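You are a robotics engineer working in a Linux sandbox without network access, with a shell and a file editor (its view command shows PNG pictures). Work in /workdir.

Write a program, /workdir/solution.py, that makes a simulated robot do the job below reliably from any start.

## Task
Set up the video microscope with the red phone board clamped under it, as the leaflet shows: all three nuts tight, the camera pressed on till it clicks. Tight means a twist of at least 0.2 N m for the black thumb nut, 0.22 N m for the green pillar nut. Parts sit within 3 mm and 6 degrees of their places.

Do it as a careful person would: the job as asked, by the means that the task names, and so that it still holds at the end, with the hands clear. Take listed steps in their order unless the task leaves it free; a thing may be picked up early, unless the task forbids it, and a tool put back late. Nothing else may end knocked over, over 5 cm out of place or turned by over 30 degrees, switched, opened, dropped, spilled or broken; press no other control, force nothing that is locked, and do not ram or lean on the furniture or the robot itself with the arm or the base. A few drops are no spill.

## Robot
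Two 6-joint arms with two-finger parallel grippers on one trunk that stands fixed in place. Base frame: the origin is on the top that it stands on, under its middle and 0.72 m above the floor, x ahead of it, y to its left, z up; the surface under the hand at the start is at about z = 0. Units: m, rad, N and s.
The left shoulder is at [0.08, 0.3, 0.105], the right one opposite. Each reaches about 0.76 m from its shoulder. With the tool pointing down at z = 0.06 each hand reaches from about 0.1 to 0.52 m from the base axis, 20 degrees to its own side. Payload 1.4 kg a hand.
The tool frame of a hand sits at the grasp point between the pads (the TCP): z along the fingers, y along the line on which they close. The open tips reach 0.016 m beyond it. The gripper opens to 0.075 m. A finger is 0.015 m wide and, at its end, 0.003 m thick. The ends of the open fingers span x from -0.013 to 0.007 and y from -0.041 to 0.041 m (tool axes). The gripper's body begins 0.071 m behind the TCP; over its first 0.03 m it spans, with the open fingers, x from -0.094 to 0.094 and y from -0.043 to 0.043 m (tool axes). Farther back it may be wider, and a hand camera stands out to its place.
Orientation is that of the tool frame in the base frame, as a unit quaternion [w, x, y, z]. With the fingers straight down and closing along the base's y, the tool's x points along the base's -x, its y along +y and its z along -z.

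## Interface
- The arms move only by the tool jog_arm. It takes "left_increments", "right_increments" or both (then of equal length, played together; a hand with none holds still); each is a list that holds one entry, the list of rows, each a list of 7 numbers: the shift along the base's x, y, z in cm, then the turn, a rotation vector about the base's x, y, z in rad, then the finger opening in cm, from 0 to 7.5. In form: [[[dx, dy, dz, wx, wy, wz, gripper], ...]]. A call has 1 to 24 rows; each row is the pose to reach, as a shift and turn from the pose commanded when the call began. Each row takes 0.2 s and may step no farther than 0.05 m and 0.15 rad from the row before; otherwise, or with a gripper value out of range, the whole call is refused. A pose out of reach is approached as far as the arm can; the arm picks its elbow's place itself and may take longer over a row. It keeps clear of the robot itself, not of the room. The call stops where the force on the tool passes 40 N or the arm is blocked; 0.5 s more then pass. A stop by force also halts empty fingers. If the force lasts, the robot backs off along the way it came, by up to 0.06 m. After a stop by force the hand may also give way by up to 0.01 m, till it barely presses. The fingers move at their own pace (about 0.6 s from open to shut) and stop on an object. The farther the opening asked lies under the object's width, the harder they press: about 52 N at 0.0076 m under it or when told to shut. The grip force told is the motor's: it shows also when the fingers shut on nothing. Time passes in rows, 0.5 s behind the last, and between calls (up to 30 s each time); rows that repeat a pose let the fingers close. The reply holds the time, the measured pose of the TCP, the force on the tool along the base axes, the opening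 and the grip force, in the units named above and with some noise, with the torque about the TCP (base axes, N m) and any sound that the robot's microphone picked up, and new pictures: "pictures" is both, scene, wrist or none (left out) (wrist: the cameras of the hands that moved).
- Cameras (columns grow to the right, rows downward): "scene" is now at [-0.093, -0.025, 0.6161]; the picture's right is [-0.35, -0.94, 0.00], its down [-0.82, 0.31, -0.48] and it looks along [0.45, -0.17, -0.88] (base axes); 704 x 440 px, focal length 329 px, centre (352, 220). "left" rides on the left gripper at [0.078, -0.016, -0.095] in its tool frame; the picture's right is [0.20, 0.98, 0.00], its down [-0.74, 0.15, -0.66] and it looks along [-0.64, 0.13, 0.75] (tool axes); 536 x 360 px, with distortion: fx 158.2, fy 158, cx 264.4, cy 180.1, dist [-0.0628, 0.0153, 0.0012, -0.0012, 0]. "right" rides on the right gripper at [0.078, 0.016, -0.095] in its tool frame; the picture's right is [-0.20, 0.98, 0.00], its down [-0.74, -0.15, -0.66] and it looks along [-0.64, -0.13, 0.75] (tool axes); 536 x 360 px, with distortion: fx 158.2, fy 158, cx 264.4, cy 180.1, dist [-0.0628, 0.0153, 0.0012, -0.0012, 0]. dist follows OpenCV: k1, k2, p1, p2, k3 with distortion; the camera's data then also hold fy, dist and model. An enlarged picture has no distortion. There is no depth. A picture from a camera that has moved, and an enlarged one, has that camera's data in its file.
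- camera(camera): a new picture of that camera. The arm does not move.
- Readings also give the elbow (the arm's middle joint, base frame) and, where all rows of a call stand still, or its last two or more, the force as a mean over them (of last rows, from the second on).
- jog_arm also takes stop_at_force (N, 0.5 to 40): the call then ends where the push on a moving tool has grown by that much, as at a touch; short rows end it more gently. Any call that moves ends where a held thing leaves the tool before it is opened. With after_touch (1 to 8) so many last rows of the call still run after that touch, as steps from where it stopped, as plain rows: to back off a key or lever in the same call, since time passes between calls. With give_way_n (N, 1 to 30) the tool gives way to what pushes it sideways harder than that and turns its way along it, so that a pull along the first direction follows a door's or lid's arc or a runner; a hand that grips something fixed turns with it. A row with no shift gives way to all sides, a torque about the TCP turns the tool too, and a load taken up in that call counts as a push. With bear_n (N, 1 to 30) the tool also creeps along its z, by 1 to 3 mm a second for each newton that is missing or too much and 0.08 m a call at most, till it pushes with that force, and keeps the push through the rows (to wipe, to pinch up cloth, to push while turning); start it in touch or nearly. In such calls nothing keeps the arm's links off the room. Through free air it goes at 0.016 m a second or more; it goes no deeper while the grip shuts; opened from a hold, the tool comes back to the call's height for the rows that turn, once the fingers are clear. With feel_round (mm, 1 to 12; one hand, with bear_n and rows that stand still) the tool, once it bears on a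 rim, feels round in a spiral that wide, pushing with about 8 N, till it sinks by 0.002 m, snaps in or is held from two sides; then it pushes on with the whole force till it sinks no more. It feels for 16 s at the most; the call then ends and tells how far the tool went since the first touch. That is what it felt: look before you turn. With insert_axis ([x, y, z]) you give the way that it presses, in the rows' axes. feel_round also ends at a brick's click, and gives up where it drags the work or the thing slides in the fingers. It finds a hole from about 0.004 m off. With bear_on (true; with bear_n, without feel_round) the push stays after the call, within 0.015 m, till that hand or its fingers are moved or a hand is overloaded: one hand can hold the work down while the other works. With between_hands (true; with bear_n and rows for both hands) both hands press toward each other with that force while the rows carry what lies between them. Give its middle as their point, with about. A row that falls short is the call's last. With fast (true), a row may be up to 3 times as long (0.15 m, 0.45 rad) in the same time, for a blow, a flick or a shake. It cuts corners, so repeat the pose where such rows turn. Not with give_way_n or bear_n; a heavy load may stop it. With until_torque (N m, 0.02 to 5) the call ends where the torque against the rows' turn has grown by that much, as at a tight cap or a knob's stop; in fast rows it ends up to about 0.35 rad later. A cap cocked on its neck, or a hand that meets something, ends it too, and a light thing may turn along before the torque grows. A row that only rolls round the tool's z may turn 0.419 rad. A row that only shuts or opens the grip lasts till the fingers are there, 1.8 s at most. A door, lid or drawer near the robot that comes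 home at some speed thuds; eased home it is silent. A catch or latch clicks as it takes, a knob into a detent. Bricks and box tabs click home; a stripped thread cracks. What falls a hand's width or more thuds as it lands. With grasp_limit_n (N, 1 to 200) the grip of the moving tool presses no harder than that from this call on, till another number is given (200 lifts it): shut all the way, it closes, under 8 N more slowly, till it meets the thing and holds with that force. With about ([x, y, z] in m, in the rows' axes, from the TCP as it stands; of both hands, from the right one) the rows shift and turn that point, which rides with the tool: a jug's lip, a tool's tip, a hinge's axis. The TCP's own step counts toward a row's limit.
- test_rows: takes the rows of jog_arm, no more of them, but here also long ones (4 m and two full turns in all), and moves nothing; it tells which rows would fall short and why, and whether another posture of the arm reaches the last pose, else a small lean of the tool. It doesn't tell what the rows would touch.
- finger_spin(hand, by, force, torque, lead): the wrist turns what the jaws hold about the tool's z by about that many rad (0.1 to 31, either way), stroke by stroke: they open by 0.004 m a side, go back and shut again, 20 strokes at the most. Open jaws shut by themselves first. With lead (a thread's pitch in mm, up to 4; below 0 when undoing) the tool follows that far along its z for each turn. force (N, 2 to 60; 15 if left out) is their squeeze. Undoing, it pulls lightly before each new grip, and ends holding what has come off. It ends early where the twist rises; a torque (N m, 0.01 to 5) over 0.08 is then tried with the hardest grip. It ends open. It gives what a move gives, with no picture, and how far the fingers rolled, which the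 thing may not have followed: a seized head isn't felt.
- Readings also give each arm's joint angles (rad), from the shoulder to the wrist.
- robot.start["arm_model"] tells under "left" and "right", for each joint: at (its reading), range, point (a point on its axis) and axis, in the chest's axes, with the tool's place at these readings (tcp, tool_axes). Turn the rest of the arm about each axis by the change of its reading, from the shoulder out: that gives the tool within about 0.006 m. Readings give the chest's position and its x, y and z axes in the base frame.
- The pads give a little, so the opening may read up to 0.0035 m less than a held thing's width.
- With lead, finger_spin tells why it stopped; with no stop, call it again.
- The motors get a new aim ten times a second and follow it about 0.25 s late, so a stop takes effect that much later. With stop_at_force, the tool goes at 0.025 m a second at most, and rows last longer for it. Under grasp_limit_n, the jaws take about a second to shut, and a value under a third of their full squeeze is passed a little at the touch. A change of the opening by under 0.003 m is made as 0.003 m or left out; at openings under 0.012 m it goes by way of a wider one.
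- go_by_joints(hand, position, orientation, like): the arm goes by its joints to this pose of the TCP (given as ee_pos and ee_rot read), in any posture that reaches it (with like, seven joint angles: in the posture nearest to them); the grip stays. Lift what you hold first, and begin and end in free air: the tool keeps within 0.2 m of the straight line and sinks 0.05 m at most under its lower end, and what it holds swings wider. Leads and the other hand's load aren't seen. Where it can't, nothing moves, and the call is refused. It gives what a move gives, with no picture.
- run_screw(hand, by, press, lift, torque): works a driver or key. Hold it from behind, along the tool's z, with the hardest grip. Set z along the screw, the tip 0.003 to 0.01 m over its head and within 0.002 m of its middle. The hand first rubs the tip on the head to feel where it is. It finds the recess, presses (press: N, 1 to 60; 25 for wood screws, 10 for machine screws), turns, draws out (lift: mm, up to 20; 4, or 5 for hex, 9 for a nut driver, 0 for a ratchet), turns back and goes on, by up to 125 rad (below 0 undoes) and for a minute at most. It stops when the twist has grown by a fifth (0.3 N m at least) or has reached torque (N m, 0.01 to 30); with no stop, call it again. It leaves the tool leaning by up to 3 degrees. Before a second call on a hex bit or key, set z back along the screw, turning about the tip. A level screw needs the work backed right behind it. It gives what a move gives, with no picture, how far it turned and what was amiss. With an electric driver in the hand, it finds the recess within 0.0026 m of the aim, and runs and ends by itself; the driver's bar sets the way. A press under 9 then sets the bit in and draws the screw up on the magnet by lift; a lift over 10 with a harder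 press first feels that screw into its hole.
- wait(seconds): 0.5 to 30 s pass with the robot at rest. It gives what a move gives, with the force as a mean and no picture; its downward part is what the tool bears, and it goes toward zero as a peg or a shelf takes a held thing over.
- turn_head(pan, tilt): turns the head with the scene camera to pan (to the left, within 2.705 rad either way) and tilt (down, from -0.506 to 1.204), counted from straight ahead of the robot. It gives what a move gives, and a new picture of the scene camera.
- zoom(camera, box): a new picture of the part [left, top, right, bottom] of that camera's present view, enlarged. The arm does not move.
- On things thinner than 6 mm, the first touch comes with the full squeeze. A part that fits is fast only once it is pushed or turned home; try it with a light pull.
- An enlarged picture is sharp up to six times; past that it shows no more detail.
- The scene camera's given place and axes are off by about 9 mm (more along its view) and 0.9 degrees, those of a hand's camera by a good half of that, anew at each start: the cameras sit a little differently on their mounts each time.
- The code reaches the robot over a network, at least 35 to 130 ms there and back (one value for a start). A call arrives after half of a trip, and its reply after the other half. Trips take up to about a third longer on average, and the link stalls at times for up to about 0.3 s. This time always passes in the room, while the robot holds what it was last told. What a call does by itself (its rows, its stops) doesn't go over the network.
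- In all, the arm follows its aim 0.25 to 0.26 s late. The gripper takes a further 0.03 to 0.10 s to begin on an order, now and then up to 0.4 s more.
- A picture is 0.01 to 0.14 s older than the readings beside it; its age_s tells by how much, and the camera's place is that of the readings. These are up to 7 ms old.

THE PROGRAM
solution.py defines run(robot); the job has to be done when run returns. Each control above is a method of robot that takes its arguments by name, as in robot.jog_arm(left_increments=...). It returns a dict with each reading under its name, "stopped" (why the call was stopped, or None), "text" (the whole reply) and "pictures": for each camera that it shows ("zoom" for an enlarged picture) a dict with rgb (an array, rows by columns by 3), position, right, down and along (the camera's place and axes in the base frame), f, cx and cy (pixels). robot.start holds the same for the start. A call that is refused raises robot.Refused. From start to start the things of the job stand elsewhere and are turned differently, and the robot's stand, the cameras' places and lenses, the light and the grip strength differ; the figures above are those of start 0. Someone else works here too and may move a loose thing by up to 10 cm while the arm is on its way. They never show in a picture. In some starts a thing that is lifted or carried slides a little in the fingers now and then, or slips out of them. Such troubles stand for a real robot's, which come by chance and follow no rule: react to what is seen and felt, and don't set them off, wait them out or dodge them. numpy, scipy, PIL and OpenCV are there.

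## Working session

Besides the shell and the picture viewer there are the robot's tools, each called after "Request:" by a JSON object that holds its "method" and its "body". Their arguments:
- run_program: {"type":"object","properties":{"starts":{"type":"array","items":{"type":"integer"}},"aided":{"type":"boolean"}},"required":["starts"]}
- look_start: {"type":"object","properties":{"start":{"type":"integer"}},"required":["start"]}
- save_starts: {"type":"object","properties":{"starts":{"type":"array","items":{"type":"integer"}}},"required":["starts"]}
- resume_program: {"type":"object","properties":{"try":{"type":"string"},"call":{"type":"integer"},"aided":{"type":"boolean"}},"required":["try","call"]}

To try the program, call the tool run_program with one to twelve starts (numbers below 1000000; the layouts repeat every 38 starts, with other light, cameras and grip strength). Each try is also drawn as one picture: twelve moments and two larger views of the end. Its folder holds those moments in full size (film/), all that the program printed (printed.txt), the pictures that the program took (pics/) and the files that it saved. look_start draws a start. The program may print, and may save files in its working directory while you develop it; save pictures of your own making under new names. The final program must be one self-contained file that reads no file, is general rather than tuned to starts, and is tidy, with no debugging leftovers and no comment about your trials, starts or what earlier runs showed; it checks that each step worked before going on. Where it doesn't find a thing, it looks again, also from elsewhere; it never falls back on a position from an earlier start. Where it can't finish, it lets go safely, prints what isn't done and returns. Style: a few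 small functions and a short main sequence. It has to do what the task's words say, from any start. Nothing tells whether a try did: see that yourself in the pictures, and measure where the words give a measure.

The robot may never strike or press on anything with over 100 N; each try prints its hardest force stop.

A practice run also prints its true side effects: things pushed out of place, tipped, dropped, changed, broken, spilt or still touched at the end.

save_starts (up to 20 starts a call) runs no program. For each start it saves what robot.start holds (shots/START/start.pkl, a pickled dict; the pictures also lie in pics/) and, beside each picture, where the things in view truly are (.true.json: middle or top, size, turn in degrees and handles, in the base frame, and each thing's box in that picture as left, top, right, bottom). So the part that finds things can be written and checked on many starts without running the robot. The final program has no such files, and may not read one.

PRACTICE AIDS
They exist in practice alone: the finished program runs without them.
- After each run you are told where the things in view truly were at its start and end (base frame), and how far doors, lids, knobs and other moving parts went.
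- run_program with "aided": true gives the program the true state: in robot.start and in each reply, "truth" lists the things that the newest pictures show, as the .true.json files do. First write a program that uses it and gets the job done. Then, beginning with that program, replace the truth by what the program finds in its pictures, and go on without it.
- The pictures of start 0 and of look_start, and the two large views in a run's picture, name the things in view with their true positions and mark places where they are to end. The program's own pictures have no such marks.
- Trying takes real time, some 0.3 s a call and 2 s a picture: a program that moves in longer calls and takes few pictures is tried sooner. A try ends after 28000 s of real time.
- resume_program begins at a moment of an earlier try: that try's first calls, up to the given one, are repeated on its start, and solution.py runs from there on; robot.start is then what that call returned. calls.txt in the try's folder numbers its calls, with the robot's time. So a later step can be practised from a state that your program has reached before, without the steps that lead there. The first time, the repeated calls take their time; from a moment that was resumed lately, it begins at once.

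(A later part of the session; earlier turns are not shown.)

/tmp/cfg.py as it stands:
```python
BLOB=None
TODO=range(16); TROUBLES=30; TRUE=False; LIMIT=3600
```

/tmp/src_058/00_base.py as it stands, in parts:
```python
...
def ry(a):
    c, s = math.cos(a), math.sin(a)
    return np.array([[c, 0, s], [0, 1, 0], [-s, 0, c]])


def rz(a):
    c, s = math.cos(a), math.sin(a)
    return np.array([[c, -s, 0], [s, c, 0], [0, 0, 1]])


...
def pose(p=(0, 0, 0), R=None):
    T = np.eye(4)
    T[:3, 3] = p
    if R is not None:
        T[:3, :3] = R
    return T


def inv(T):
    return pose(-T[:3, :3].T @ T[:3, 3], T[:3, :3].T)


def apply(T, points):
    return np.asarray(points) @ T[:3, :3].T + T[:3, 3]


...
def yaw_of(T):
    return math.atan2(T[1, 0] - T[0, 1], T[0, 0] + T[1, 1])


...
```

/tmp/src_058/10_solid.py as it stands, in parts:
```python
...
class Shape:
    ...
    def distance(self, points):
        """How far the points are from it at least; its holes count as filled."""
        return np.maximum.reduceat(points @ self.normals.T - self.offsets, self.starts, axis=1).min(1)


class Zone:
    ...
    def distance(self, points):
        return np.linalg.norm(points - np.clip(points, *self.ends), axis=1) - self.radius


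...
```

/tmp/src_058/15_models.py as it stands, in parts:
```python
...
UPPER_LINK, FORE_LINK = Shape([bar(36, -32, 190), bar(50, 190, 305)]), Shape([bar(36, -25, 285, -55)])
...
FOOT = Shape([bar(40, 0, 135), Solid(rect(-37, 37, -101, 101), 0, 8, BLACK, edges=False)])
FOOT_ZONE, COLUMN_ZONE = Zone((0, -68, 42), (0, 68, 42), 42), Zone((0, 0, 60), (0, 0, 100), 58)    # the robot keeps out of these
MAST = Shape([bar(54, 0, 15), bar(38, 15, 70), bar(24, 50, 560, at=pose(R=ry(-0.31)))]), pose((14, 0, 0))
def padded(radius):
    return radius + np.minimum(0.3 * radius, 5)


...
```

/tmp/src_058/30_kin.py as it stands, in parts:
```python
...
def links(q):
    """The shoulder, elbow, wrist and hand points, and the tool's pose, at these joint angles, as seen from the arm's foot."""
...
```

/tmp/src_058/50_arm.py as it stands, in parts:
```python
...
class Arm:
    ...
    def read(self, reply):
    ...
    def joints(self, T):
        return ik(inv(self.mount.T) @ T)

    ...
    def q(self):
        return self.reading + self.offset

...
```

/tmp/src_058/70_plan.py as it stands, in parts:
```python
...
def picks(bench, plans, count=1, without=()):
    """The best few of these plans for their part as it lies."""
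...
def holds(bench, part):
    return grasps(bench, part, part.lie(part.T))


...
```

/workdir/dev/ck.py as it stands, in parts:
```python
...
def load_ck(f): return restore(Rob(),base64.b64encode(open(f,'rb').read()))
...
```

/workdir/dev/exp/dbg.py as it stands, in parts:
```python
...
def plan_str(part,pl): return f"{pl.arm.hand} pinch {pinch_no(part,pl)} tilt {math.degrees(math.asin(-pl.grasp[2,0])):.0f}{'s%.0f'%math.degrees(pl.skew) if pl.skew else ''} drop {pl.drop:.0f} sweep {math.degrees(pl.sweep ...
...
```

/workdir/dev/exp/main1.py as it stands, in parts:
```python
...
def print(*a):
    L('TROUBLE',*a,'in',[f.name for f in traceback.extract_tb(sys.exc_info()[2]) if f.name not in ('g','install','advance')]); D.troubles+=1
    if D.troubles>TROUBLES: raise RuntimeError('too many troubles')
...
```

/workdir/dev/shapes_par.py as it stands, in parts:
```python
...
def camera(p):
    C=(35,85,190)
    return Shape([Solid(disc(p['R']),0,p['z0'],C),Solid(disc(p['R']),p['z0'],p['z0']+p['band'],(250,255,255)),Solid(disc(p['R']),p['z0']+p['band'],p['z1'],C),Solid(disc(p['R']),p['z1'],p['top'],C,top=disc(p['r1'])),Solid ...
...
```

View /workdir/m1.png

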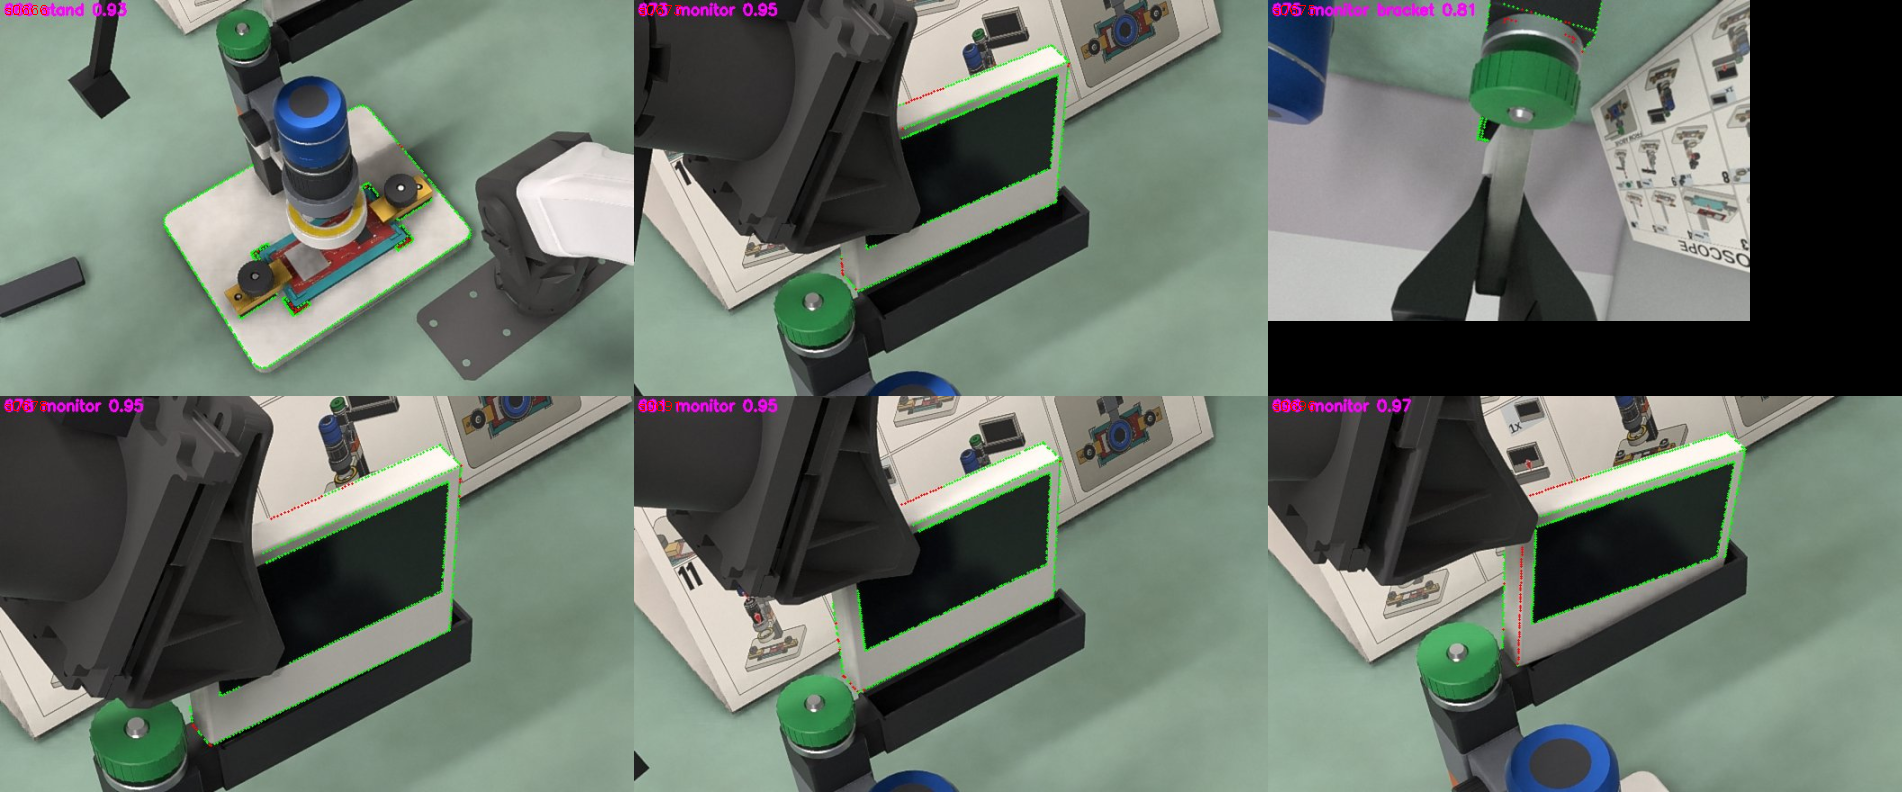

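View /workdir/m2.png

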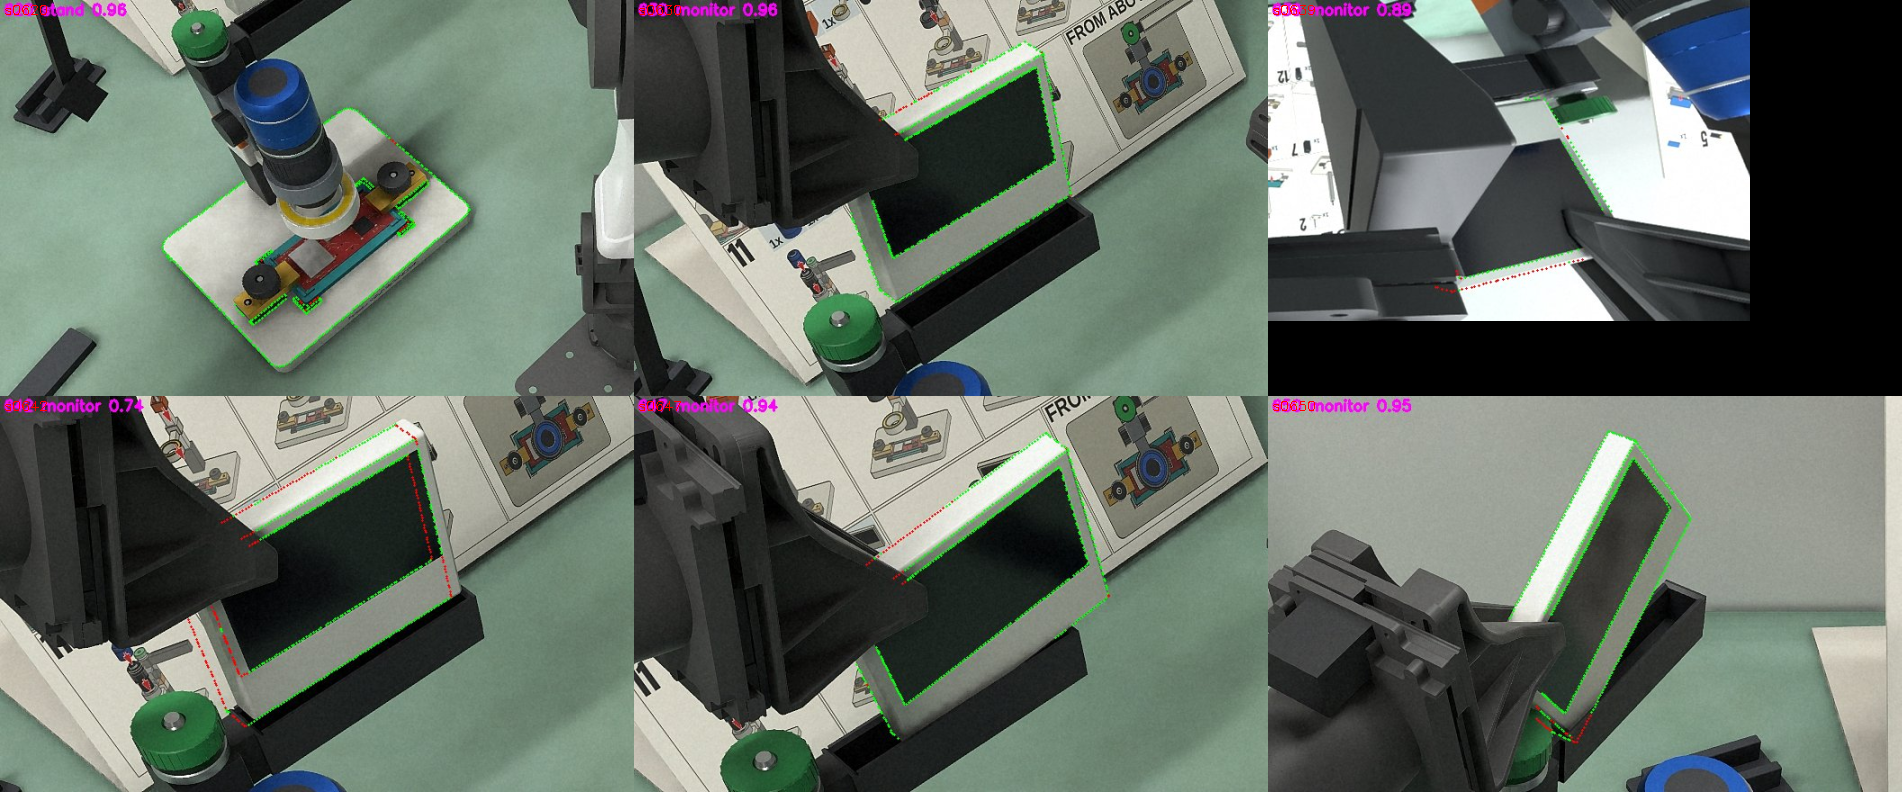

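```bash
cd /workdir; grep -n "j3" dev/exp/main1.py | cut -c1-400; grep -l "blocked" runs/05[3-8]*/dbg.txt; grep -h "blocked" runs/05[3-7]*/dbg.txt | grep TROUBLE | cut -c1-250 | head; echo; for f in runs/05[3-8]*/dbg.txt; do awk '/===== monitor (left|right)/{p=$0; s=""} /settle/{if(p!="") s=s" "$NF} /WIGGLE monitor/{if(p!=""){print FILENAME, p; print "    " last; p=""}} /settle/{last=$0}' $f; done | sed -e 's/runs.//; s/.dbg.txt//; s/===== monitor//; s/from.*j3/j3/; s/drop 0 sweep 0//' | cut -c1-170 | paste - - | awk '{ $2="";$3=""; print }' | sed -e 's/\[[0-9]* [0-9]*s\] settle//; s/F \[[^]]*\]//' | cut -c1-190
```

```text
49:    t=time.process_time(); plan=_choose(bench,part); part=plan.part; L('=====',part.name,plan_str(part,plan),'' if plan.stopover is None else f'STOPOVER {plan.stopover[:2,3]}','from',part.T[:3,3].round(),f'cpu {time.process_time()-t:.0f}',f'LEAN {math.acos(min(plan.seat_turn[2,2],1)):.2f} j3 {plan.arm.offset[3]:.3f}'); return plan
runs/055_start42/dbg.txt
runs/056_start72/dbg.txt
runs/056_start75/dbg.txt
runs/057_start195/dbg.txt
runs/057_start207/dbg.txt
runs/057_start220/dbg.txt
runs/058_start81/dbg.txt
runs/058_start83/dbg.txt
[985 1954s] TROUBLE stopped in row 3 (left hand): the arm was blocked; the commanded pose is now the measured one; trying again in ['deliver', 'press_on', 'send', 'send', 'send']
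[1020 2015s] TROUBLE stopped in row 2 (left hand): the arm was blocked; the commanded pose is now the measured one; trying again in ['deliver', 'press_on', 'send', 'send', 'send']
[962 1767s] TROUBLE stopped in row 3 (left hand): the arm was blocked; the commanded pose is now the measured one; trying again in ['deliver', 'press_on', 'send', 'send', 'send']
[1652 3649s] TROUBLE stopped in row 9 (left hand): the arm was blocked; the commanded pose is now the measured one; trying again in ['deliver', 'enter', 'enter', 'glide', 'send', 'send']
[1677 3697s] TROUBLE The left arm was held up: stopped in row 22 (left hand): the arm was blocked; the commanded pose is now the measured one in ['swing', 'swing', 'send', 'send']
[1679 3701s] TROUBLE The left arm was held up: stopped in row 3 (left hand): the arm was blocked; the commanded pose is now the measured one in ['swing', 'swing', 'send', 'send']
[1681 3704s] TROUBLE The left arm was held up: stopped in row 3 (left hand): the arm was blocked; the commanded pose is now the measured one in ['swing', 'swing', 'send', 'send']
[1713 3758s] TROUBLE stopped in row 9 (left hand): the arm was blocked; the commanded pose is now the measured one; trying again in ['deliver', 'carry', 'settle', 'settle', 'glide', 'send', 'send']

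053_start106   right pinch 5 tilt 10 cost 3.1 j3 0.033  r 2 calls, miss (0.0 -0.0 -0.5 | 0.1 0.2 -0.1)  sag [ 4. 1. -5. -4. -2. 2.]
053_start58   right pinch 4 tilt 45 cost 2.2 j3 0.055  r 2 calls, miss (-0.1 -0.3 -0.1 | -0.1 0.0 0.1)  sag [ -2. -6. -1. -5. -9. -12.]
053_start59   left pinch 1 tilt 70 cost 1.4 j3 0.006  l 3 calls, miss (0.2 0.6 -0.4 | 0.2 0.1 -0.0)  sag [ 6. -11. 0. -22. 12. 4.]
053_start60   left pinch 1 tilt 70 cost 1.1 j3 -0.017  l 3 calls, miss (-0.3 -0.1 -4.2 | 0.4 0.4 0.2)  sag [ -1. 3. -32. 1. 0. -3.]
053_start62   left pinch 1 tilt 70 cost 1.3 j3 -0.020  l 3 calls, miss (0.7 -0.1 -4.7 | 0.4 0.3 0.2)  sag [ -3. -9. -12. -2. 6. 2.]
053_start66   left pinch 1 tilt 70 cost 1.9 j3 -0.111  l 3 calls, miss (0.1 1.9 -3.8 | 0.9 0.5 0.4)  sag [ 5. -2. -14. -14. 20. 4.]
053_start67   right pinch 4 tilt 40 cost 1.0 j3 0.052  r 2 calls, miss (-1.1 -0.4 -0.0 | -0.2 0.1 0.5)  sag [ 0. -3. -5. -6. -2. 9.]
053_start68   right pinch 5 tilt 10 cost 3.1 j3 0.030  r 2 calls, miss (0.0 0.3 -0.2 | 0.1 0.2 0.3)  sag [ 7. -3. -4. -2. 3. 9.]
054_start150   right pinch 5 tilt 30 cost 2.4 j3 0.008  r 2 calls, miss (0.2 -0.8 -0.8 | -0.0 0.0 -0.1)  sag [-1. -1. -5. -1. 1. 9.]
054_start38   left pinch 0 tilt 62 cost 1.1 j3 -0.001  l 3 calls, miss (-0.7 1.2 2.3 | -0.1 -0.2 0.1)  sag [ -4. 7. -27. 2. 9. 1.]
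054_start39   right pinch 5 tilt 40 cost 0.8 j3 0.007  r 2 calls, miss (0.1 0.2 -0.7 | -0.0 -0.1 -0.1)  sag [ 1. -4. -4. -6. 6. -17.]
054_start40   left pinch 1 tilt 70 cost 1.1 j3 -0.078  l 3 calls, miss (1.5 -0.3 -1.6 | 0.2 0.2 0.1)  sag [ -2. -7. -4. -23. 7. 5.]
054_start41   right pinch 3 tilt 40 cost 2.0 j3 -0.001  r 2 calls, miss (0.2 -0.7 -0.6 | -0.2 0.1 0.2)  sag [ 1. 1. -7. -5. -11. 9.]
054_start43   left pinch 4 tilt 56 cost 0.9 j3 0.134  l 3 calls, miss (0.6 0.1 1.5 | 0.1 -0.2 0.2)  sag [ 1. -14. 13. -38. 5. -8.]
054_start46   left pinch 0 tilt 62 cost 1.1 j3 0.034  l 3 calls, miss (0.4 1.0 -1.8 | 0.2 0.2 0.2)  sag [ -2. 0. -22. -6. 7. 11.]
054_start47   left pinch 0 tilt 62 cost 1.0 j3 0.001  l 3 calls, miss (-0.6 0.3 -2.7 | 0.3 0.4 -0.1)  sag [ -1. -4. -23. 9. 10. 14.]
054_start50   right pinch 3 tilt 30 cost 0.6 j3 0.020  r 2 calls, miss (0.3 0.1 -0.8 | 0.0 0.3 0.2)  sag [ 5. -4. -7. 1. -1. 9.]
054_start96   left pinch 4 tilt 58 cost 1.0 j3 0.061  l 3 calls, miss (1.0 -0.3 -3.2 | 0.2 0.4 0.2)  sag [ -7. -8. -12. -6. 2. 9.]
055_start42   left pinch 4 tilt 58 cost 1.1 j3 -0.003  l 3 calls, miss (-1.3 2.2 -6.0 | 1.3 0.7 0.1)  sag [ 2. -2. -11. -26. 13. -15.]
055_start45   left pinch 1 tilt 70 cost 1.3 j3 -0.009  l 3 calls, miss (0.1 0.3 -1.3 | 0.4 0.3 -0.2)  sag [ -2. -19. 10. -21. -0. 6.]
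055_start48   right pinch 4 tilt 40 cost 0.8 j3 0.043  r 2 calls, miss (-1.0 0.6 -0.2 | -0.2 0.0 0.2)  sag [ 3. -8. -1. -9. -5. -0.]
055_start49   left pinch 3 tilt 40 cost 1.2 j3 0.072  l 2 calls, miss (0.2 0.9 0.2 | 0.1 -0.2 0.2)  sag [ 1. -9. -3. -5. 2. 17.]
055_start51   left pinch 0 tilt 62 cost 0.9 j3 0.030  l 2 calls, miss (-1.2 0.2 -0.6 | 0.3 0.3 -0.1)  sag [ 0. -3. -10. -11. 10. -6.]
055_start52   left pinch 0 tilt 62 cost 1.1 j3 0.053  l 3 calls, miss (0.1 -0.0 -1.1 | 0.1 0.1 0.1)  sag [ 1. -4. -10. -13. 11. 10.]
055_start53   right pinch 0 tilt 50 cost 0.9 j3 0.066  r 2 calls, miss (-0.4 -0.8 0.4 | -0.1 0.1 0.1)  sag [ -0. -6. -1. -12. -11. -10.]
055_start54   left pinch 3 tilt 40 cost 0.8 j3 -0.015  l 2 calls, miss (-0.4 0.3 0.1 | 0.4 -0.1 -0.3)  sag [ 1. -0. -7. -10. 11. -7.]
055_start55   right pinch 4 tilt 40 cost 0.9 j3 0.045  r 2 calls, miss (-0.9 -0.3 -1.0 | -0.3 0.2 0.1)  sag [ 1. -8. 1. -9. -2. -5.]
055_start56   left pinch 1 tilt 70 cost 1.4 j3 -0.010  l 3 calls, miss (-0.7 0.6 -0.9 | 0.5 0.2 -0.1)  sag [ 1. -5. -6. -27. 13. -14.]
056_start57   left pinch 3 tilt 40 cost 0.6 j3 0.020  l 2 calls, miss (-0.7 0.3 -0.3 | 0.2 0.1 -0.1)  sag [ 1. -2. -8. -8. 8. -7.]
056_start61   left pinch 4 tilt 58 cost 1.2 j3 0.083  l 3 calls, miss (-0.1 0.1 0.8 | 0.0 0.2 0.0)  sag [ -1. -8. -10. -14. 1. 0.]
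056_start63   right pinch 1 tilt 53 cost 1.9 j3 -0.021  r 2 calls, miss (0.4 -0.9 -0.5 | -0.1 0.0 -0.2)  sag [ -1. -2. -2. -10. -10. -1.]
056_start64   left pinch 4 tilt 56 cost 1.0 j3 -0.026  l 3 calls, miss (1.0 1.7 -0.6 | 0.1 0.0 0.2)  sag [ -1. 4. -23. -5. 13. 10.]
056_start65   left pinch 1 tilt 70 cost 1.3 j3 0.021  l 3 calls, miss (-4.2 0.3 -3.6 | 1.1 1.2 -0.5)  sag [ -2. -17. 6. -18. 4. -3.]
056_start69   right pinch 3 tilt 40 cost 0.6 j3 -0.013  r 3 calls, miss (0.0 -0.7 0.1 | 0.0 0.1 -0.2)  sag [ -2. -3. -13. 5. -14. -10.]
056_start70   left pinch 4 tilt 62 cost 1.2 j3 -0.055  l 3 calls, miss (0.8 1.4 -1.8 | 0.2 0.3 0.1)  sag [ -3. -8. -10. -12. 7. 7.]
056_start71   left pinch 4 tilt 58 cost 1.1 j3 0.011  l 3 calls, miss (0.0 -0.1 1.1 | -0.2 0.1 -0.0)  sag [ -2. -3. -18. -9. 10. 6.]
056_start72   left pinch 0 tilt 50 cost 0.7 j3 0.024  l 3 calls, miss (-12.6 6.1 -8.3 | 2.6 3.1 0.0)  sag [ 6. 3. -11. -29. 2. 8.]
056_start72   left pinch 1 tilt 45 cost 0.8 j3 0.022  l 3 calls, miss (-0.1 3.5 -6.3 | 1.6 0.5 0.6)  sag [ 8. 4. -28. -8. 23. -3.]
056_start73   right pinch 5 tilt 40 cost 0.9 j3 0.011  r 2 calls, miss (-0.2 -0.1 -0.8 | 0.3 -0.0 -0.0)  sag [ 2. -5. -3. -4. 5. 3.]
056_start75   left pinch 4 tilt 40 cost 0.9 j3 0.017  l 3 calls, miss (0.3 3.9 -6.8 | 1.8 0.4 0.5)  sag [ 9. 0. -30. 3. 26. -9.]
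057_start191   right pinch 5 tilt 40 cost 0.8 j3 0.010  r 3 calls, miss (0.1 -0.4 -0.6 | 0.0 0.1 0.1)  sag [-2. 0. -8. -1. 7. -6.]
057_start195   left pinch 4 tilt 56 cost 0.9 j3 0.138  l 3 calls, miss (0.9 -0.3 2.9 | -0.3 -0.1 -0.1)  sag [ -8. 1. -20. -0. -6. -4.]
057_start199   left pinch 0 tilt 62 cost 1.0 j3 0.001  l 3 calls, miss (-0.2 -0.6 -1.5 | 0.2 0.3 0.1)  sag [ -2. -11. -5. -14. 7. 1.]
057_start203   left pinch 0 tilt 62 cost 0.9 j3 0.036  l 3 calls, miss (1.2 0.3 2.4 | 0.0 -0.2 0.3)  sag [ -4. -13. 6. -24. 4. 7.]
057_start211   left pinch 1 tilt 70 cost 1.3 j3 0.000  l 3 calls, miss (-0.2 -0.6 -5.6 | 0.6 0.7 -0.1)  sag [ 0. -14. -8. -19. 4. 6.]
057_start214   left pinch 1 tilt 70 cost 1.0 j3 -0.017  l 3 calls, miss (-0.5 0.4 -2.0 | 0.4 0.3 -0.0)  sag [ -4. -8. -8. -16. 1. 11.]
058_start76   left pinch 0 tilt 62 cost 1.0 j3 0.001  l 3 calls, miss (0.1 0.2 -0.0 | -0.1 -0.1 0.2)  sag [ -0. 4. -30. 1. 11. 6.]
058_start77   right pinch 5 tilt 40 cost 0.8 j3 -0.002  r 2 calls, miss (-0.3 -0.0 -0.4 | 0.1 0.1 -0.0)  sag [ 5. -1. -9. 1. 11. 8.]
058_start78   left pinch 1 tilt 70 cost 1.1 j3 -0.074  l 3 calls, miss (-1.0 1.8 1.4 | 0.0 0.1 0.2)  sag [ -3. 3. -21. -11. 4. 5.]
058_start79   right pinch 4 tilt 45 cost 1.3 j3 -0.008  r 2 calls, miss (0.1 -0.4 -0.2 | -0.2 -0.0 0.1)  sag [-2. -2. -5. -6. -7. 0.]
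058_start80   left pinch 4 tilt 58 cost 1.1 j3 -0.001  l 3 calls, miss (0.4 0.3 3.1 | 0.2 -0.1 0.1)  sag [ 1. -11. 5. -21. 11. 12.]
058_start83   left pinch 1 tilt 70 cost 1.3 j3 -0.002  l 3 calls, miss (-0.7 0.5 -2.2 | -0.0 0.2 -0.2)  sag [ -1. -5. -23. 2. 1. 16.]
058_start84   left pinch 0 tilt 62 cost 1.2 j3 0.039  l 3 calls, miss (0.6 0.3 -1.2 | 0.2 0.0 0.1)  sag [ 0. -6. -6. -19. 11. 12.]
058_start86   left pinch 0 tilt 62 cost 0.9 j3 -0.011  l 3 calls, miss (-1.2 -0.7 0.5 | 0.2 0.2 -0.0)  sag [ -7. -13. 2. -17. 7. 14.]
058_start87   left pinch 5 tilt 40 cost 1.7 j3 0.077  l 3 calls, miss (1.4 -1.1 -0.9 | 0.1 0.2 -0.2)  sag [ -6. -26. 23. -21. 7. 12.]
058_start88   right pinch 3 tilt 40 cost 0.6 j3 0.017  r 2 calls, miss (-0.2 -0.3 -0.4 | -0.2 -0.0 -0.0)  sag [ 4. 0. -9. -2. -4. 0.]
```

```bash
cd /workdir; awk -F'[][ ]' '$2>=1150 && $2<=1310' runs/058_start81/dbg.txt | grep -v "see#" | cut -c1-230 | head -60; cat dev/src/30_kin.py
```

```text
[1150 2128s] FAR #696 s monitor 0.24/541 -> 0.97/532 (0.1 7.0 5.8 | 10.0 0.6 0.3)
[1156 2136s] RESULT monitor False (2.1 4.1 5.3 | 6.3 -0.8 -4.1)
[1156 2136s] ===== monitor left pinch 4 tilt 70 drop 0 sweep 0 cost 1.0  from [ 256. -266.  164.] cpu 1 LEAN 0.00 j3 0.136
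[1158 2140s]   grip (27,) width 27.3 squeeze 0.1
[1162 2149s]   settle l 1 calls, miss (-1.2 -1.2 -2.2 | 0.1 0.0 -0.0) F [ 0.4 -1.1 -0.3] sag 
[1163 2149s] TROUBLE the monitor is not where it was; trying again in ['fetch', 'make_sure']
[1166 2149s] FAR #708 s monitor 0.25/444 -> 0.98/455 (-0.5 5.4 7.1 | 11.3 -0.2 -0.9)
[1171 2158s] FAR #713 s monitor 0.36/573 -> 0.96/573 (1.0 5.0 6.8 | 11.0 -1.4 0.4)
[1171 2158s] RESULT monitor False (1.4 4.6 6.4 | 10.9 -1.3 0.4)
[1171 2158s] ===== monitor left pinch 4 tilt 70 drop 0 sweep 0 cost 1.6  from [ 255. -265.  166.] cpu 0 LEAN 0.00 j3 0.136
[1175 2169s]   settle l 1 calls, miss (-0.9 0.9 -2.1 | 0.2 0.1 -0.1) F [ 0.   0.1 -0.4] sag 
[1176 2169s] TROUBLE the monitor is not where it was; trying again in ['fetch', 'make_sure']
[1184 2180s] FAR #725 s monitor 0.32/577 -> 0.96/582 (0.9 5.0 7.4 | 10.3 -1.7 0.2)
[1184 2180s] RESULT monitor False (1.3 4.6 6.8 | 10.2 -1.7 0.2)
[1184 2180s] ===== monitor left pinch 4 tilt 58 drop 0 sweep 0 cost 1.8  from [ 255. -265.  165.] cpu 0 LEAN 0.00 j3 0.136
[1188 2190s]   settle l 1 calls, miss (1.6 0.1 -4.9 | 0.3 0.2 0.0) F [ 0.8 -0.7  0.6] sag 
[1190 2193s]   settle l 1 calls, miss (-1.1 0.3 0.1 | -0.2 0.1 -0.2) F [-0.6 -0.1  0.3] sag 
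[1191 2194s]   grip (0, 200) width 13.3 squeeze 60.0
[1194 2195s] FAR #729 s monitor 0.38/514 -> 0.90/495 (1.5 5.4 -10.4 | 7.4 0.3 -0.6)
[1194 2195s] in hand (0.3 -0.2 2.4 | -0.0 3.0 -0.6)
[1195 2197s] attend 236 mm 78 deg
[1202 2204s] TEXT jog_arm ['stopped in row 9 (left hand): the arm was blocked; the commanded pose is now the measured one']
[1203 2206s] TROUBLE stopped in row 9 (left hand): the arm was blocked; the commanded pose is now the measured one; trying again in ['deliver', 'carry', 'settle', 'settle', 'glide', 'send', 'send']
[1206 2207s] in hand (6.8 -0.7 0.5 | -0.6 2.3 0.7)
[1210 2218s]   settle l 2 calls, miss (-0.6 -0.4 -1.3 | 0.2 -0.2 -0.1) F [ 0.8  0.6 -0.1] sag [ -2.   0.   4. -16.  -0.  -4.]
[1213 2222s]   grip (27,) width 27.3 squeeze 0.0
[1214 2223s] ===== monitor left pinch 0 tilt 62 drop 0 sweep 0 cost 0.8  from [514.  87.   0.] cpu 0 LEAN 0.00 j3 0.136
[1220 2239s]   settle l 1 calls, miss (0.3 -0.0 -0.8 | 0.1 0.3 -0.1) F [0.4 0.5 0.6] sag 
[1224 2246s]   settle l 3 calls, miss (-0.8 -0.4 0.4 | -0.0 0.0 -0.2) F [-1.4  1.  -1.2] sag [-2. -3. -2. -0. -2.  1.]
[1225 2248s]   grip (0, 200) width 13.3 squeeze 59.4
[1229 2251s] in hand (0.5 0.9 0.8 | -0.5 -0.0 0.5)
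[1230 2255s] attend 235 mm 79 deg
[1233 2258s] FAR #749 l monitor 0.64/148 -> 0.83/137 (-1.0 -0.1 -7.9 | -0.6 0.8 0.1)
[1235 2258s] TROUBLE the monitor has slid too far in the fingers; trying again in ['deliver', 'carry', 'allow_for_slide']
[1238 2259s] in hand (7.0 0.2 4.6 | -0.3 -1.3 -0.0)
[1240 2264s] FAR #758 l monitor 0.65/144 -> 0.84/137 (1.7 -1.0 -3.3 | -0.3 -0.1 -0.1)
[1243 2272s]   settle l 3 calls, miss (-0.7 0.7 -2.9 | 0.2 0.4 -0.0) F [-0.1  0.5 -1.5] sag [ -2.  -9. -10. -16.  -1.  -0.]
[1246 2275s]   grip (27,) width 27.3 squeeze 0.1
[1247 2276s] ===== monitor left pinch 0 tilt 62 drop 0 sweep 0 cost 1.5  from [511.  89.   0.] cpu 1 LEAN 0.00 j3 0.136
[1250 2281s]   settle l 1 calls, miss (-0.1 -0.9 -0.5 | -0.1 0.2 0.2) F [ 1.3 -0.7  0. ] sag 
[1254 2288s]   settle l 3 calls, miss (1.6 -1.0 1.0 | -0.1 -0.3 -0.0) F [-0.1 -0.8  0.7] sag [ 3. -6.  3.  3.  3.  0.]
[1255 2290s]   grip (0, 200) width 13.3 squeeze 60.0
[1259 2293s] in hand (2.4 0.3 -2.0 | -0.1 0.4 0.1)
[1260 2298s] attend 236 mm 79 deg
[1265 2300s] FAR #770 s monitor 0.68/410 -> 0.97/413 (1.9 -2.5 -7.2 | -2.0 -1.3 -0.3)
[1269 2308s]   settle l 3 calls, miss (0.5 -0.0 -2.3 | 0.4 0.2 0.0) F [-0.6  1.  -1.9] sag [ -1.  -7.  -9. -13.   2.   1.]
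[1271 2308s] FAR #775 l monitor 0.68/127 -> 0.86/121 (0.5 0.0 -5.8 | -0.3 -0.1 -0.3)
[1275 2312s] TEXT jog_arm ['stopped in row 9 (left hand): the arm was blocked; the commanded pose is now the measured one']
[1276 2313s] TROUBLE stopped in row 9 (left hand): the arm was blocked; the commanded pose is now the measured one; trying again in ['deliver', 'enter', 'enter', 'glide', 'send', 'send']
[1279 2314s] in hand (8.9 -0.1 1.1 | -0.2 -0.9 -0.2)
[1283 2325s] TEXT jog_arm ['stopped in row 9 (left hand): the arm was blocked; the commanded pose is now the measured one']
[1284 2327s] TROUBLE stopped in row 9 (left hand): the arm was blocked; the commanded pose is now the measured one; trying again in ['recover', 'set_down', 'settle', 'settle', 'glide', 'send', 'send']
[1285 2329s] TEXT jog_arm ['stopped in row 5 (left hand): the arm was blocked; the commanded pose is now the measured one']
[1286 2331s] TROUBLE stopped in row 5 (left hand): the arm was blocked; the commanded pose is now the measured one; trying again in ['recover', 'lift', 'lift', 'line', 'send', 'send']
[1289 2332s] in hand (7.4 -0.1 1.9 | -0.1 -1.9 -0.0)
[1290 2334s] TEXT jog_arm ['stopped in row 3 (left hand): the arm was blocked; the commanded pose is now the measured one']
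[1291 2336s] TROUBLE The left arm was held up: stopped in row 3 (left hand): the arm was blocked; the commanded pose is now the measured one in ['swing', 'swing', 'send', 'send']
[1292 2338s] TEXT jog_arm ['stopped in row 3 (left hand): the arm was blocked; the commanded pose is now the measured one']
[1293 2339s] TROUBLE The left arm was held up: stopped in row 3 (left hand): the arm was blocked; the commanded pose is now the measured one in ['swing', 'swing', 'send', 'send']
[1294 2342s] TEXT jog_arm ['stopped in row 6 (left hand): the arm was blocked; the commanded pose is now the measured one']
# ---------------------------------------------------------------- kinematics

SIDE = {'left': 1, 'right': -1}
SHOULDER, UPPER_ARM, FOREARM, FOREARM_BEND, WRIST, HAND = 105.0, 264.0, 252.2, 0.2405, 74.0, np.array([44.0, 0.0, 166.3])
Q_LOW = np.array([-2.58, -1.535, 0.035, -1.535, -1.535, -2.059])
Q_HIGH = np.array([2.58, 2.059, 3.054, 1.535, 1.535, 2.059])
LEVERAGE = np.repeat([1.0, 160.0], 3)             # weighs a turn of the tool against a shift


def links(q):
    """The shoulder, elbow, wrist and hand points, and the tool's pose, at these joint angles, as seen from the arm's foot."""
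    R = rz(q[0])
    shoulder = SHOULDER * UP + 20 * R[:, 0]
    elbow = shoulder + UPPER_ARM * (R @ ry(q[1])[:, 2])
    wrist = elbow + FOREARM * (R @ ry(q[1] + q[2] - FOREARM_BEND)[:, 2])
    R = R @ ry(q[1] + q[2] + q[3])
    root = wrist + WRIST * R[:, 2]
    R = R @ rx(q[4]) @ rz(q[5])
    return shoulder, elbow, wrist, root, pose(root + R @ HAND, R)


def fk(q):
    return links(q)[4]


def ik(T):
    """Joint angles for that tool pose (limits are not checked), or None out of reach."""
    w = T[:3, 3] - T[:3, :3] @ HAND - SHOULDER * UP
    turn = math.atan2(w[1], w[0])
    M = rz(-turn) @ T[:3, :3]
    pitch = math.atan2(M[0, 2], M[2, 2]) % (2 * PI)
    out, up = math.hypot(w[0], w[1]) - 20 - WRIST * math.sin(pitch), w[2] - WRIST * math.cos(pitch)
    c = (out * out + up * up - UPPER_ARM ** 2 - FOREARM ** 2) / (2 * UPPER_ARM * FOREARM)
    if abs(c) > 1:
        return None
    bend = math.acos(c)
    lean = math.atan2(out, up) - math.atan2(FOREARM * math.sin(bend), UPPER_ARM + FOREARM * c)
    bend += FOREARM_BEND
    return np.array([turn, lean, bend, pitch - lean - bend, -math.asin(np.clip(M[1, 2], -1, 1)), math.atan2(M[1, 0], M[1, 1])])


def jacobian(q):
    """The tool's move (shift, turn) for each joint's turn."""
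    shoulder, elbow, wrist, root, T = links(q)
    R = rz(q[0])
    axes = np.array([UP, R[:, 1], R[:, 1], R[:, 1], R @ ry(q[1] + q[2] + q[3])[:, 0], T[:3, 2]])
    points = np.array([shoulder - 20 * R[:, 0], shoulder, elbow, wrist, root, root])
    return np.c_[np.cross(axes, T[:3, 3] - points), axes].T


def joint_steps(a, b, step, turn):
    """Joint angles from a to b, close enough that the tool goes and turns no farther than that between two."""
    speeds = [jacobian(a + (b - a) * share) @ (b - a) for share in (0, 0.25, 0.5, 0.75, 1)]
    count = max(max(norm(v[:3]) / step, norm(v[3:]) / turn, np.abs(b - a).max() / 0.2) for v in speeds)
    return list(np.linspace(a, b, int(count) + 2))


def joint_moves(q, moves, damping):
    """Turns of the joints that move the tool about so, without the large ones that a stretched arm would need."""
    J = jacobian(q) * LEVERAGE[:, None]
    return moves * LEVERAGE @ J @ np.linalg.inv(J.T @ J + damping ** 2 * np.eye(6))
```

```bash
cd /workdir; cat dev/exp/main1.py | head -75 | cut -c1-260; cat dev/go.py; cat > /tmp/g85.py <<'EOF'
exec(open('/workdir/dev/ck.py').read())
bench,stand,parts=load_ck('/workdir/runs/058_start85/ck_6_426.z')
part=parts[6]; arm=bench.arms[0]
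print(part.T[:3,3], math.degrees(yaw_of(part.T)), arm.mount.T[:3,3], arm.offset)
ps=picks(bench,[p for p in holds(bench,part)],20)
for pl in ps:
    T=part.T@pl.pick_turn@pl.approach; q=pl.arm.joints(T); a=pl.arm
    balls=a.balls(q,pl.opening); r=padded(balls[:,3]); out=[]
    for nm,(sh,U) in dict(footzone=(FOOT_ZONE,a.foot),foot=(FOOT,a.foot),mast=MAST,col=(COLUMN_ZONE,a.foot)).items():
        d=sh.distance(apply(inv(U),balls[:,:3]))-r; k=d.argmin(); out.append(f'{nm} {d[k]:.0f}@{k}')
    upper = apply(inv(a.mount.T @ pose(links(q)[0], rz(q[0]) @ ry(q[1]))), balls[8:, :3]); d=UPPER_LINK.distance(upper)-r[8:]
    qr=q-a.offset; balls2=np.c_[apply(a.foot,apply(inv(a.mount.T),a.balls(qr,pl.opening)[:,:3])),balls[:,3]]
    d2=[(sh.distance(apply(inv(U),balls2[:,:3]))-r).min() for sh,U in ((FOOT_ZONE,a.foot),MAST,(COLUMN_ZONE,a.foot))]
    print(plan_str(part,pl),q.round(2),out,f'upper {d.min():.0f}@{8+d.argmin()}','read',np.round(d2),'tcp',T[:3,3].round(),'cam',(T@a.camera.local)[:3,3].round(),len(balls))
EOF
OMP_NUM_THREADS=1 python3 /tmp/g85.py
```

```text
def off(plan):
    part=plan.part; return fmt(min((gap(g,part.T) for g in (plan.goal,part.seat.T)),key=lambda e:norm(e[3:])))
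def _trace(name,method):
    f=globals()[name]
    def g(*a,**k):
        plan=next(x for x in a if isinstance(x,Plan)); arm=plan.arm; _s=getattr(arm,method); n=D.calls
        def send(*b,**kk):
            try: _s(*b,**kk)
            finally:
                if name!='screw_down' or arm.opening==0: L(f'    {name}: off',off(plan),'aim',gap(arm.T,arm.aimed)[:3].round(1),'F',arm.force,'T',arm.torque if name!='slide' else '',f'w {arm.width:.1f}')
        setattr(arm,method,send)
        try: r=f(*a,**k); L('  ',name.upper(),D.calls-n,f'drop {plan.drop:.0f}'); return r
        finally: delattr(arm,method)
    globals()[name]=g
_trace('slide','line'); _trace('screw_down','send'); _trace('press_on','send')
_wiggle=wiggle
def wiggle(bench,plan,T,size,depth,hopping=False):
    _wiggle(bench,plan,T,size,depth,hopping); L('WIGGLE' if size==4 else 'TAMP' if size>4 else 'ROCK',key_of(plan.part),'hop' if hopping else 'ros',off(plan),f'level {plan.part.seat.snug:.1f} rest {resting_height(plan):.1f} F',plan.arm.force)
_lay=lay; OFFSET=0; D.forced=[]
def force(plan,h):
    if OFFSET and D.forced.count(plan.part.name)<(1 if plan.part.shape is BOARD else REPEAT):
        D.forced.append(plan.part.name); e=np.random.default_rng().normal(0,OFFSET,3); plan.arm.glide(over(plan.part,moved(plan.goal,np.array([e[0],e[1],0,0,0,e[2]/70])),h)); L('FORCED',e); return True
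def lay(bench,plan):
    n=D.calls; _lay(bench,plan); L('LAID',D.calls-n,off(plan)); force(plan,3)
_enter=enter; _slide=slide; REPEAT=1
def enter(bench,plan):
    D.skip=plan.part.shape is CRADLE and force(plan,5.5)
    if not D.skip: _enter(bench,plan)
def slide(bench,plan):
    if not D.skip: _slide(bench,plan)
_push=push_edge
def push_edge(bench,part,point,way,distance):
    L('PUSH',point[:2],f'{distance:.1f}'); _l=Arm.line
    def line(s,T,step=25.0,**k):
        _l(s,T,step,**k)
        if step==0.8: L('    pushed',s.hand[0],fmt(gap(T,s.T)),'F',s.force)
    Arm.line=line
    try: return _push(bench,part,point,way,distance)
    finally: Arm.line=_l
_beside=beside_stud
def beside_stud(plan,k):
    _r=plan.arm.relax
    def relax(): L('FELT',off(plan),'F',plan.arm.force); _r()
    plan.arm.relax=relax
    try: return _beside(plan,k)
    finally: del plan.arm.relax
_choose=choose
def choose(bench,part):
    t=time.process_time(); plan=_choose(bench,part); part=plan.part; L('=====',part.name,plan_str(part,plan),'' if plan.stopover is None else f'STOPOVER {plan.stopover[:2,3]}','from',part.T[:3,3].round(),f'cpu {time.process_time()-t:.0f}',f'LEAN {math.acos(min
_lift=lift
def lift(bench,plan): _lift(bench,plan); L('in hand',fmt(gap(inv(plan.grasp),plan.part.local)))
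_search=search
def search(bench,thing,*a):
    L('SEARCH',thing.name); n=len(VIEWS); r=_search(bench,thing,*a); L('FOUND' if r else 'FOUND NOT',thing.name,thing.T[:3,3].round(),f'up {thing.T[2,2]:.2f}','views',len(VIEWS)-n); return r
def truth_of(bench,part,cam):
    return [t for t in (bench.robot.camera(camera=cam).get('truth',[]) if TRUE else []) if TRUTH.get(t['name'],[0])[0]==key_of(part) and norm(1000*np.array(t['centre'])[:2]-part.middle[:2])<25]
_check=check
def check(bench,plan):
    part=plan.part; _check(bench,plan); L('RESULT',part.name,part.seated,off(plan),*[f"TRUE {(1000*np.array(t['foot_top_z'])).round()}" for t in truth_of(bench,part,plan.arm.hand)])
def print(*a):
    L('TROUBLE',*a,'in',[f.name for f in traceback.extract_tb(sys.exc_info()[2]) if f.name not in ('g','install','advance')]); D.troubles+=1
    if D.troubles>TROUBLES: raise RuntimeError('too many troubles')
DROP=[]; _send=Arm.send
def send(s,path,**k):
    p=s.held
    if p and key_of(p) in DROP and sys._getframe(1).f_code.co_name=='swing':
        DROP.remove(key_of(p)); n=min(int(np.random.default_rng().uniform(3,16)),len(path))
        _send(s,path[:n]); L('TROUBLE forced drop',p.T[:3,3].round()); s.opening=s.width+7; _send(s,[path[n-1]]*2); s.opening=0; return _send(s,[path[n-1]]*5)
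    return _send(s,path,**k)
Arm.send=send
_attend=attend
def attend(bench,plan):
    _attend(bench,plan); w=plan.arm.other.camera.T[:3,3]-plan.part.seat.T[:3,3]-UP*plan.part.seat.entry; L('attend',f'{norm(w):.0f} mm {math.degrees(math.asin(unit(w)[2])):.0f} deg')
_survey_table=survey_table
def survey_table(bench): _survey_table(bench); L('MISSING',[t.name for t in bench.things if not t.found])
"""go.py MAIN 'python settings' [checkpoint file]"""
import sys,base64,subprocess,re
t='BLOB=None\n'
if len(sys.argv)>3: t=f"BLOB={base64.b64encode(open(sys.argv[3],'rb').read())!r}\nCALL={re.findall(r'_(\d+)\.z',sys.argv[3])[0]}\n"
open('/tmp/cfg.py','w').write(t+sys.argv[2]+'\n')
open('/tmp/main.py','w').write(open(f'/workdir/dev/exp/{sys.argv[1]}.py').read().replace('exec(MAIN1)',open('/workdir/dev/exp/main1.py').read()))
subprocess.run(['python3','/workdir/dev/build.py','/workdir/dev/exp/dbg.py','/tmp/main.py','/tmp/cfg.py'])
[ 69.08 163.42  -0.  ] 58.24183954953444 [ 64.95 296.91   0.5 ] [-0.01 -0.    0.    0.   -0.04  0.03]
left pinch 0 tilt -10 drop 0 sweep 0 cost 1.2 [-1.74 -0.19  2.33  1.16 -0.06  0.38] ['footzone 7@13', 'foot 21@106', 'mast 7@6', 'col 29@106'] upper 7@107 read [ 7.  8. 21.] tcp [ 68. 162.  54.] cam [ 90. 230. 168.] 110
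left pinch 0 tilt 0s-14 drop 0 sweep 0 cost 2.0 [-1.35 -0.38  2.42  1.1   0.01 -0.55] ['footzone 7@16', 'foot 28@8', 'mast 47@97', 'col 43@106'] upper 31@40 read [ 1. 45. 40.] tcp [ 69. 163.  53.] cam [ -5. 214. 154.] 110
left pinch 0 tilt 10s-14 drop 0 sweep 0 cost 2.1 [-1.47 -0.55  2.49  1.06 -0.1  -0.66] ['footzone 7@22', 'foot 29@10', 'mast 48@97', 'col 35@100'] upper 17@60 read [ 0. 48. 29.] tcp [ 68. 164.  54.] cam [-17. 227. 138.] 110
left pinch 1 tilt 0s-14 drop 0 sweep 0 cost 2.2 [-1.36 -0.35  2.51  0.97  0.01 -0.55] ['footzone 6@50', 'foot 8@16', 'mast 46@61', 'col 35@106'] upper 27@70 read [-1. 45. 39.] tcp [ 69. 163.  26.] cam [ -5. 214. 127.] 110
left pinch 1 tilt -10s-14 drop 0 sweep 0 cost 2.5 [-1.28 -0.17  2.42  1.04  0.09 -0.47] ['footzone 9@30', 'foot 8@10', 'mast 37@71', 'col 44@106'] upper 40@106 read [ 3. 40. 49.] tcp [ 70. 163.  27.] cam [  9. 200. 141.] 110
left pinch 0 tilt -20s14 drop 0 sweep 0 cost 2.6 [-1.68  0.01  2.22  1.25 -0.06  0.19] ['footzone 11@13', 'foot 29@11', 'mast 7@6', 'col 45@106'] upper 10@107 read [14.  7. 41.] tcp [ 68. 161.  54.] cam [ 66. 212. 179.] 110
left pinch 1 tilt -20s-14 drop 0 sweep 0 cost 3.1 [-1.22  0.01  2.34  1.11  0.15 -0.39] ['footzone 10@22', 'foot 7@10', 'mast 31@97', 'col 56@106'] upper 41@107 read [ 5. 30. 56.] tcp [ 70. 162.  27.] cam [ 24. 185. 152.] 110
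left pinch 1 tilt 10s-26 drop 0 sweep 0 cost 3.1 [-1.48 -0.53  2.58  0.92 -0.07 -0.47] ['footzone 9@50', 'foot 10@16', 'mast 33@97', 'col 11@106'] upper 9@108 read [-0. 33. 17.] tcp [ 69. 164.  27.] cam [ -2. 242. 111.] 110
left pinch 0 tilt 20s-26 drop 0 sweep 0 cost 3.3 [-1.61 -0.74  2.56  1.02 -0.19 -0.58] ['footzone 12@30', 'foot 12@108', 'mast 57@97', 'col 10@106'] upper 9@70 read [ 3. 59. 16.] tcp [ 68. 165.  54.] cam [-10. 254. 119.] 110
left pinch 0 tilt -30s-14 drop 0 sweep 0 cost 3.9 [-1.18  0.13  2.19  1.3   0.19 -0.32] ['footzone 4@10', 'foot 29@8', 'mast 38@97', 'col 53@10'] upper 43@107 read [ 1. 40. 52.] tcp [ 71. 161.  54.] cam [ 41. 167. 186.] 110
left pinch 1 tilt -30s-26 drop 0 sweep 0 cost 3.9 [-1.28  0.22  2.21  1.21  0.14 -0.24] ['footzone 14@10', 'foot 7@10', 'mast 11@97', 'col 62@10'] upper 34@107 read [ 8. 13. 59.] tcp [ 70. 161.  27.] cam [ 41. 173. 159.] 110
left pinch 1 tilt -40s-26 drop 0 sweep 0 cost 5.2 [-1.26  0.39  2.13  1.3   0.17 -0.19] ['footzone 13@10', 'foot 9@10', 'mast 5@97', 'col 61@10'] upper 36@107 read [ 7.  2. 58.] tcp [ 70. 161.  27.] cam [ 54. 153. 160.] 110
```

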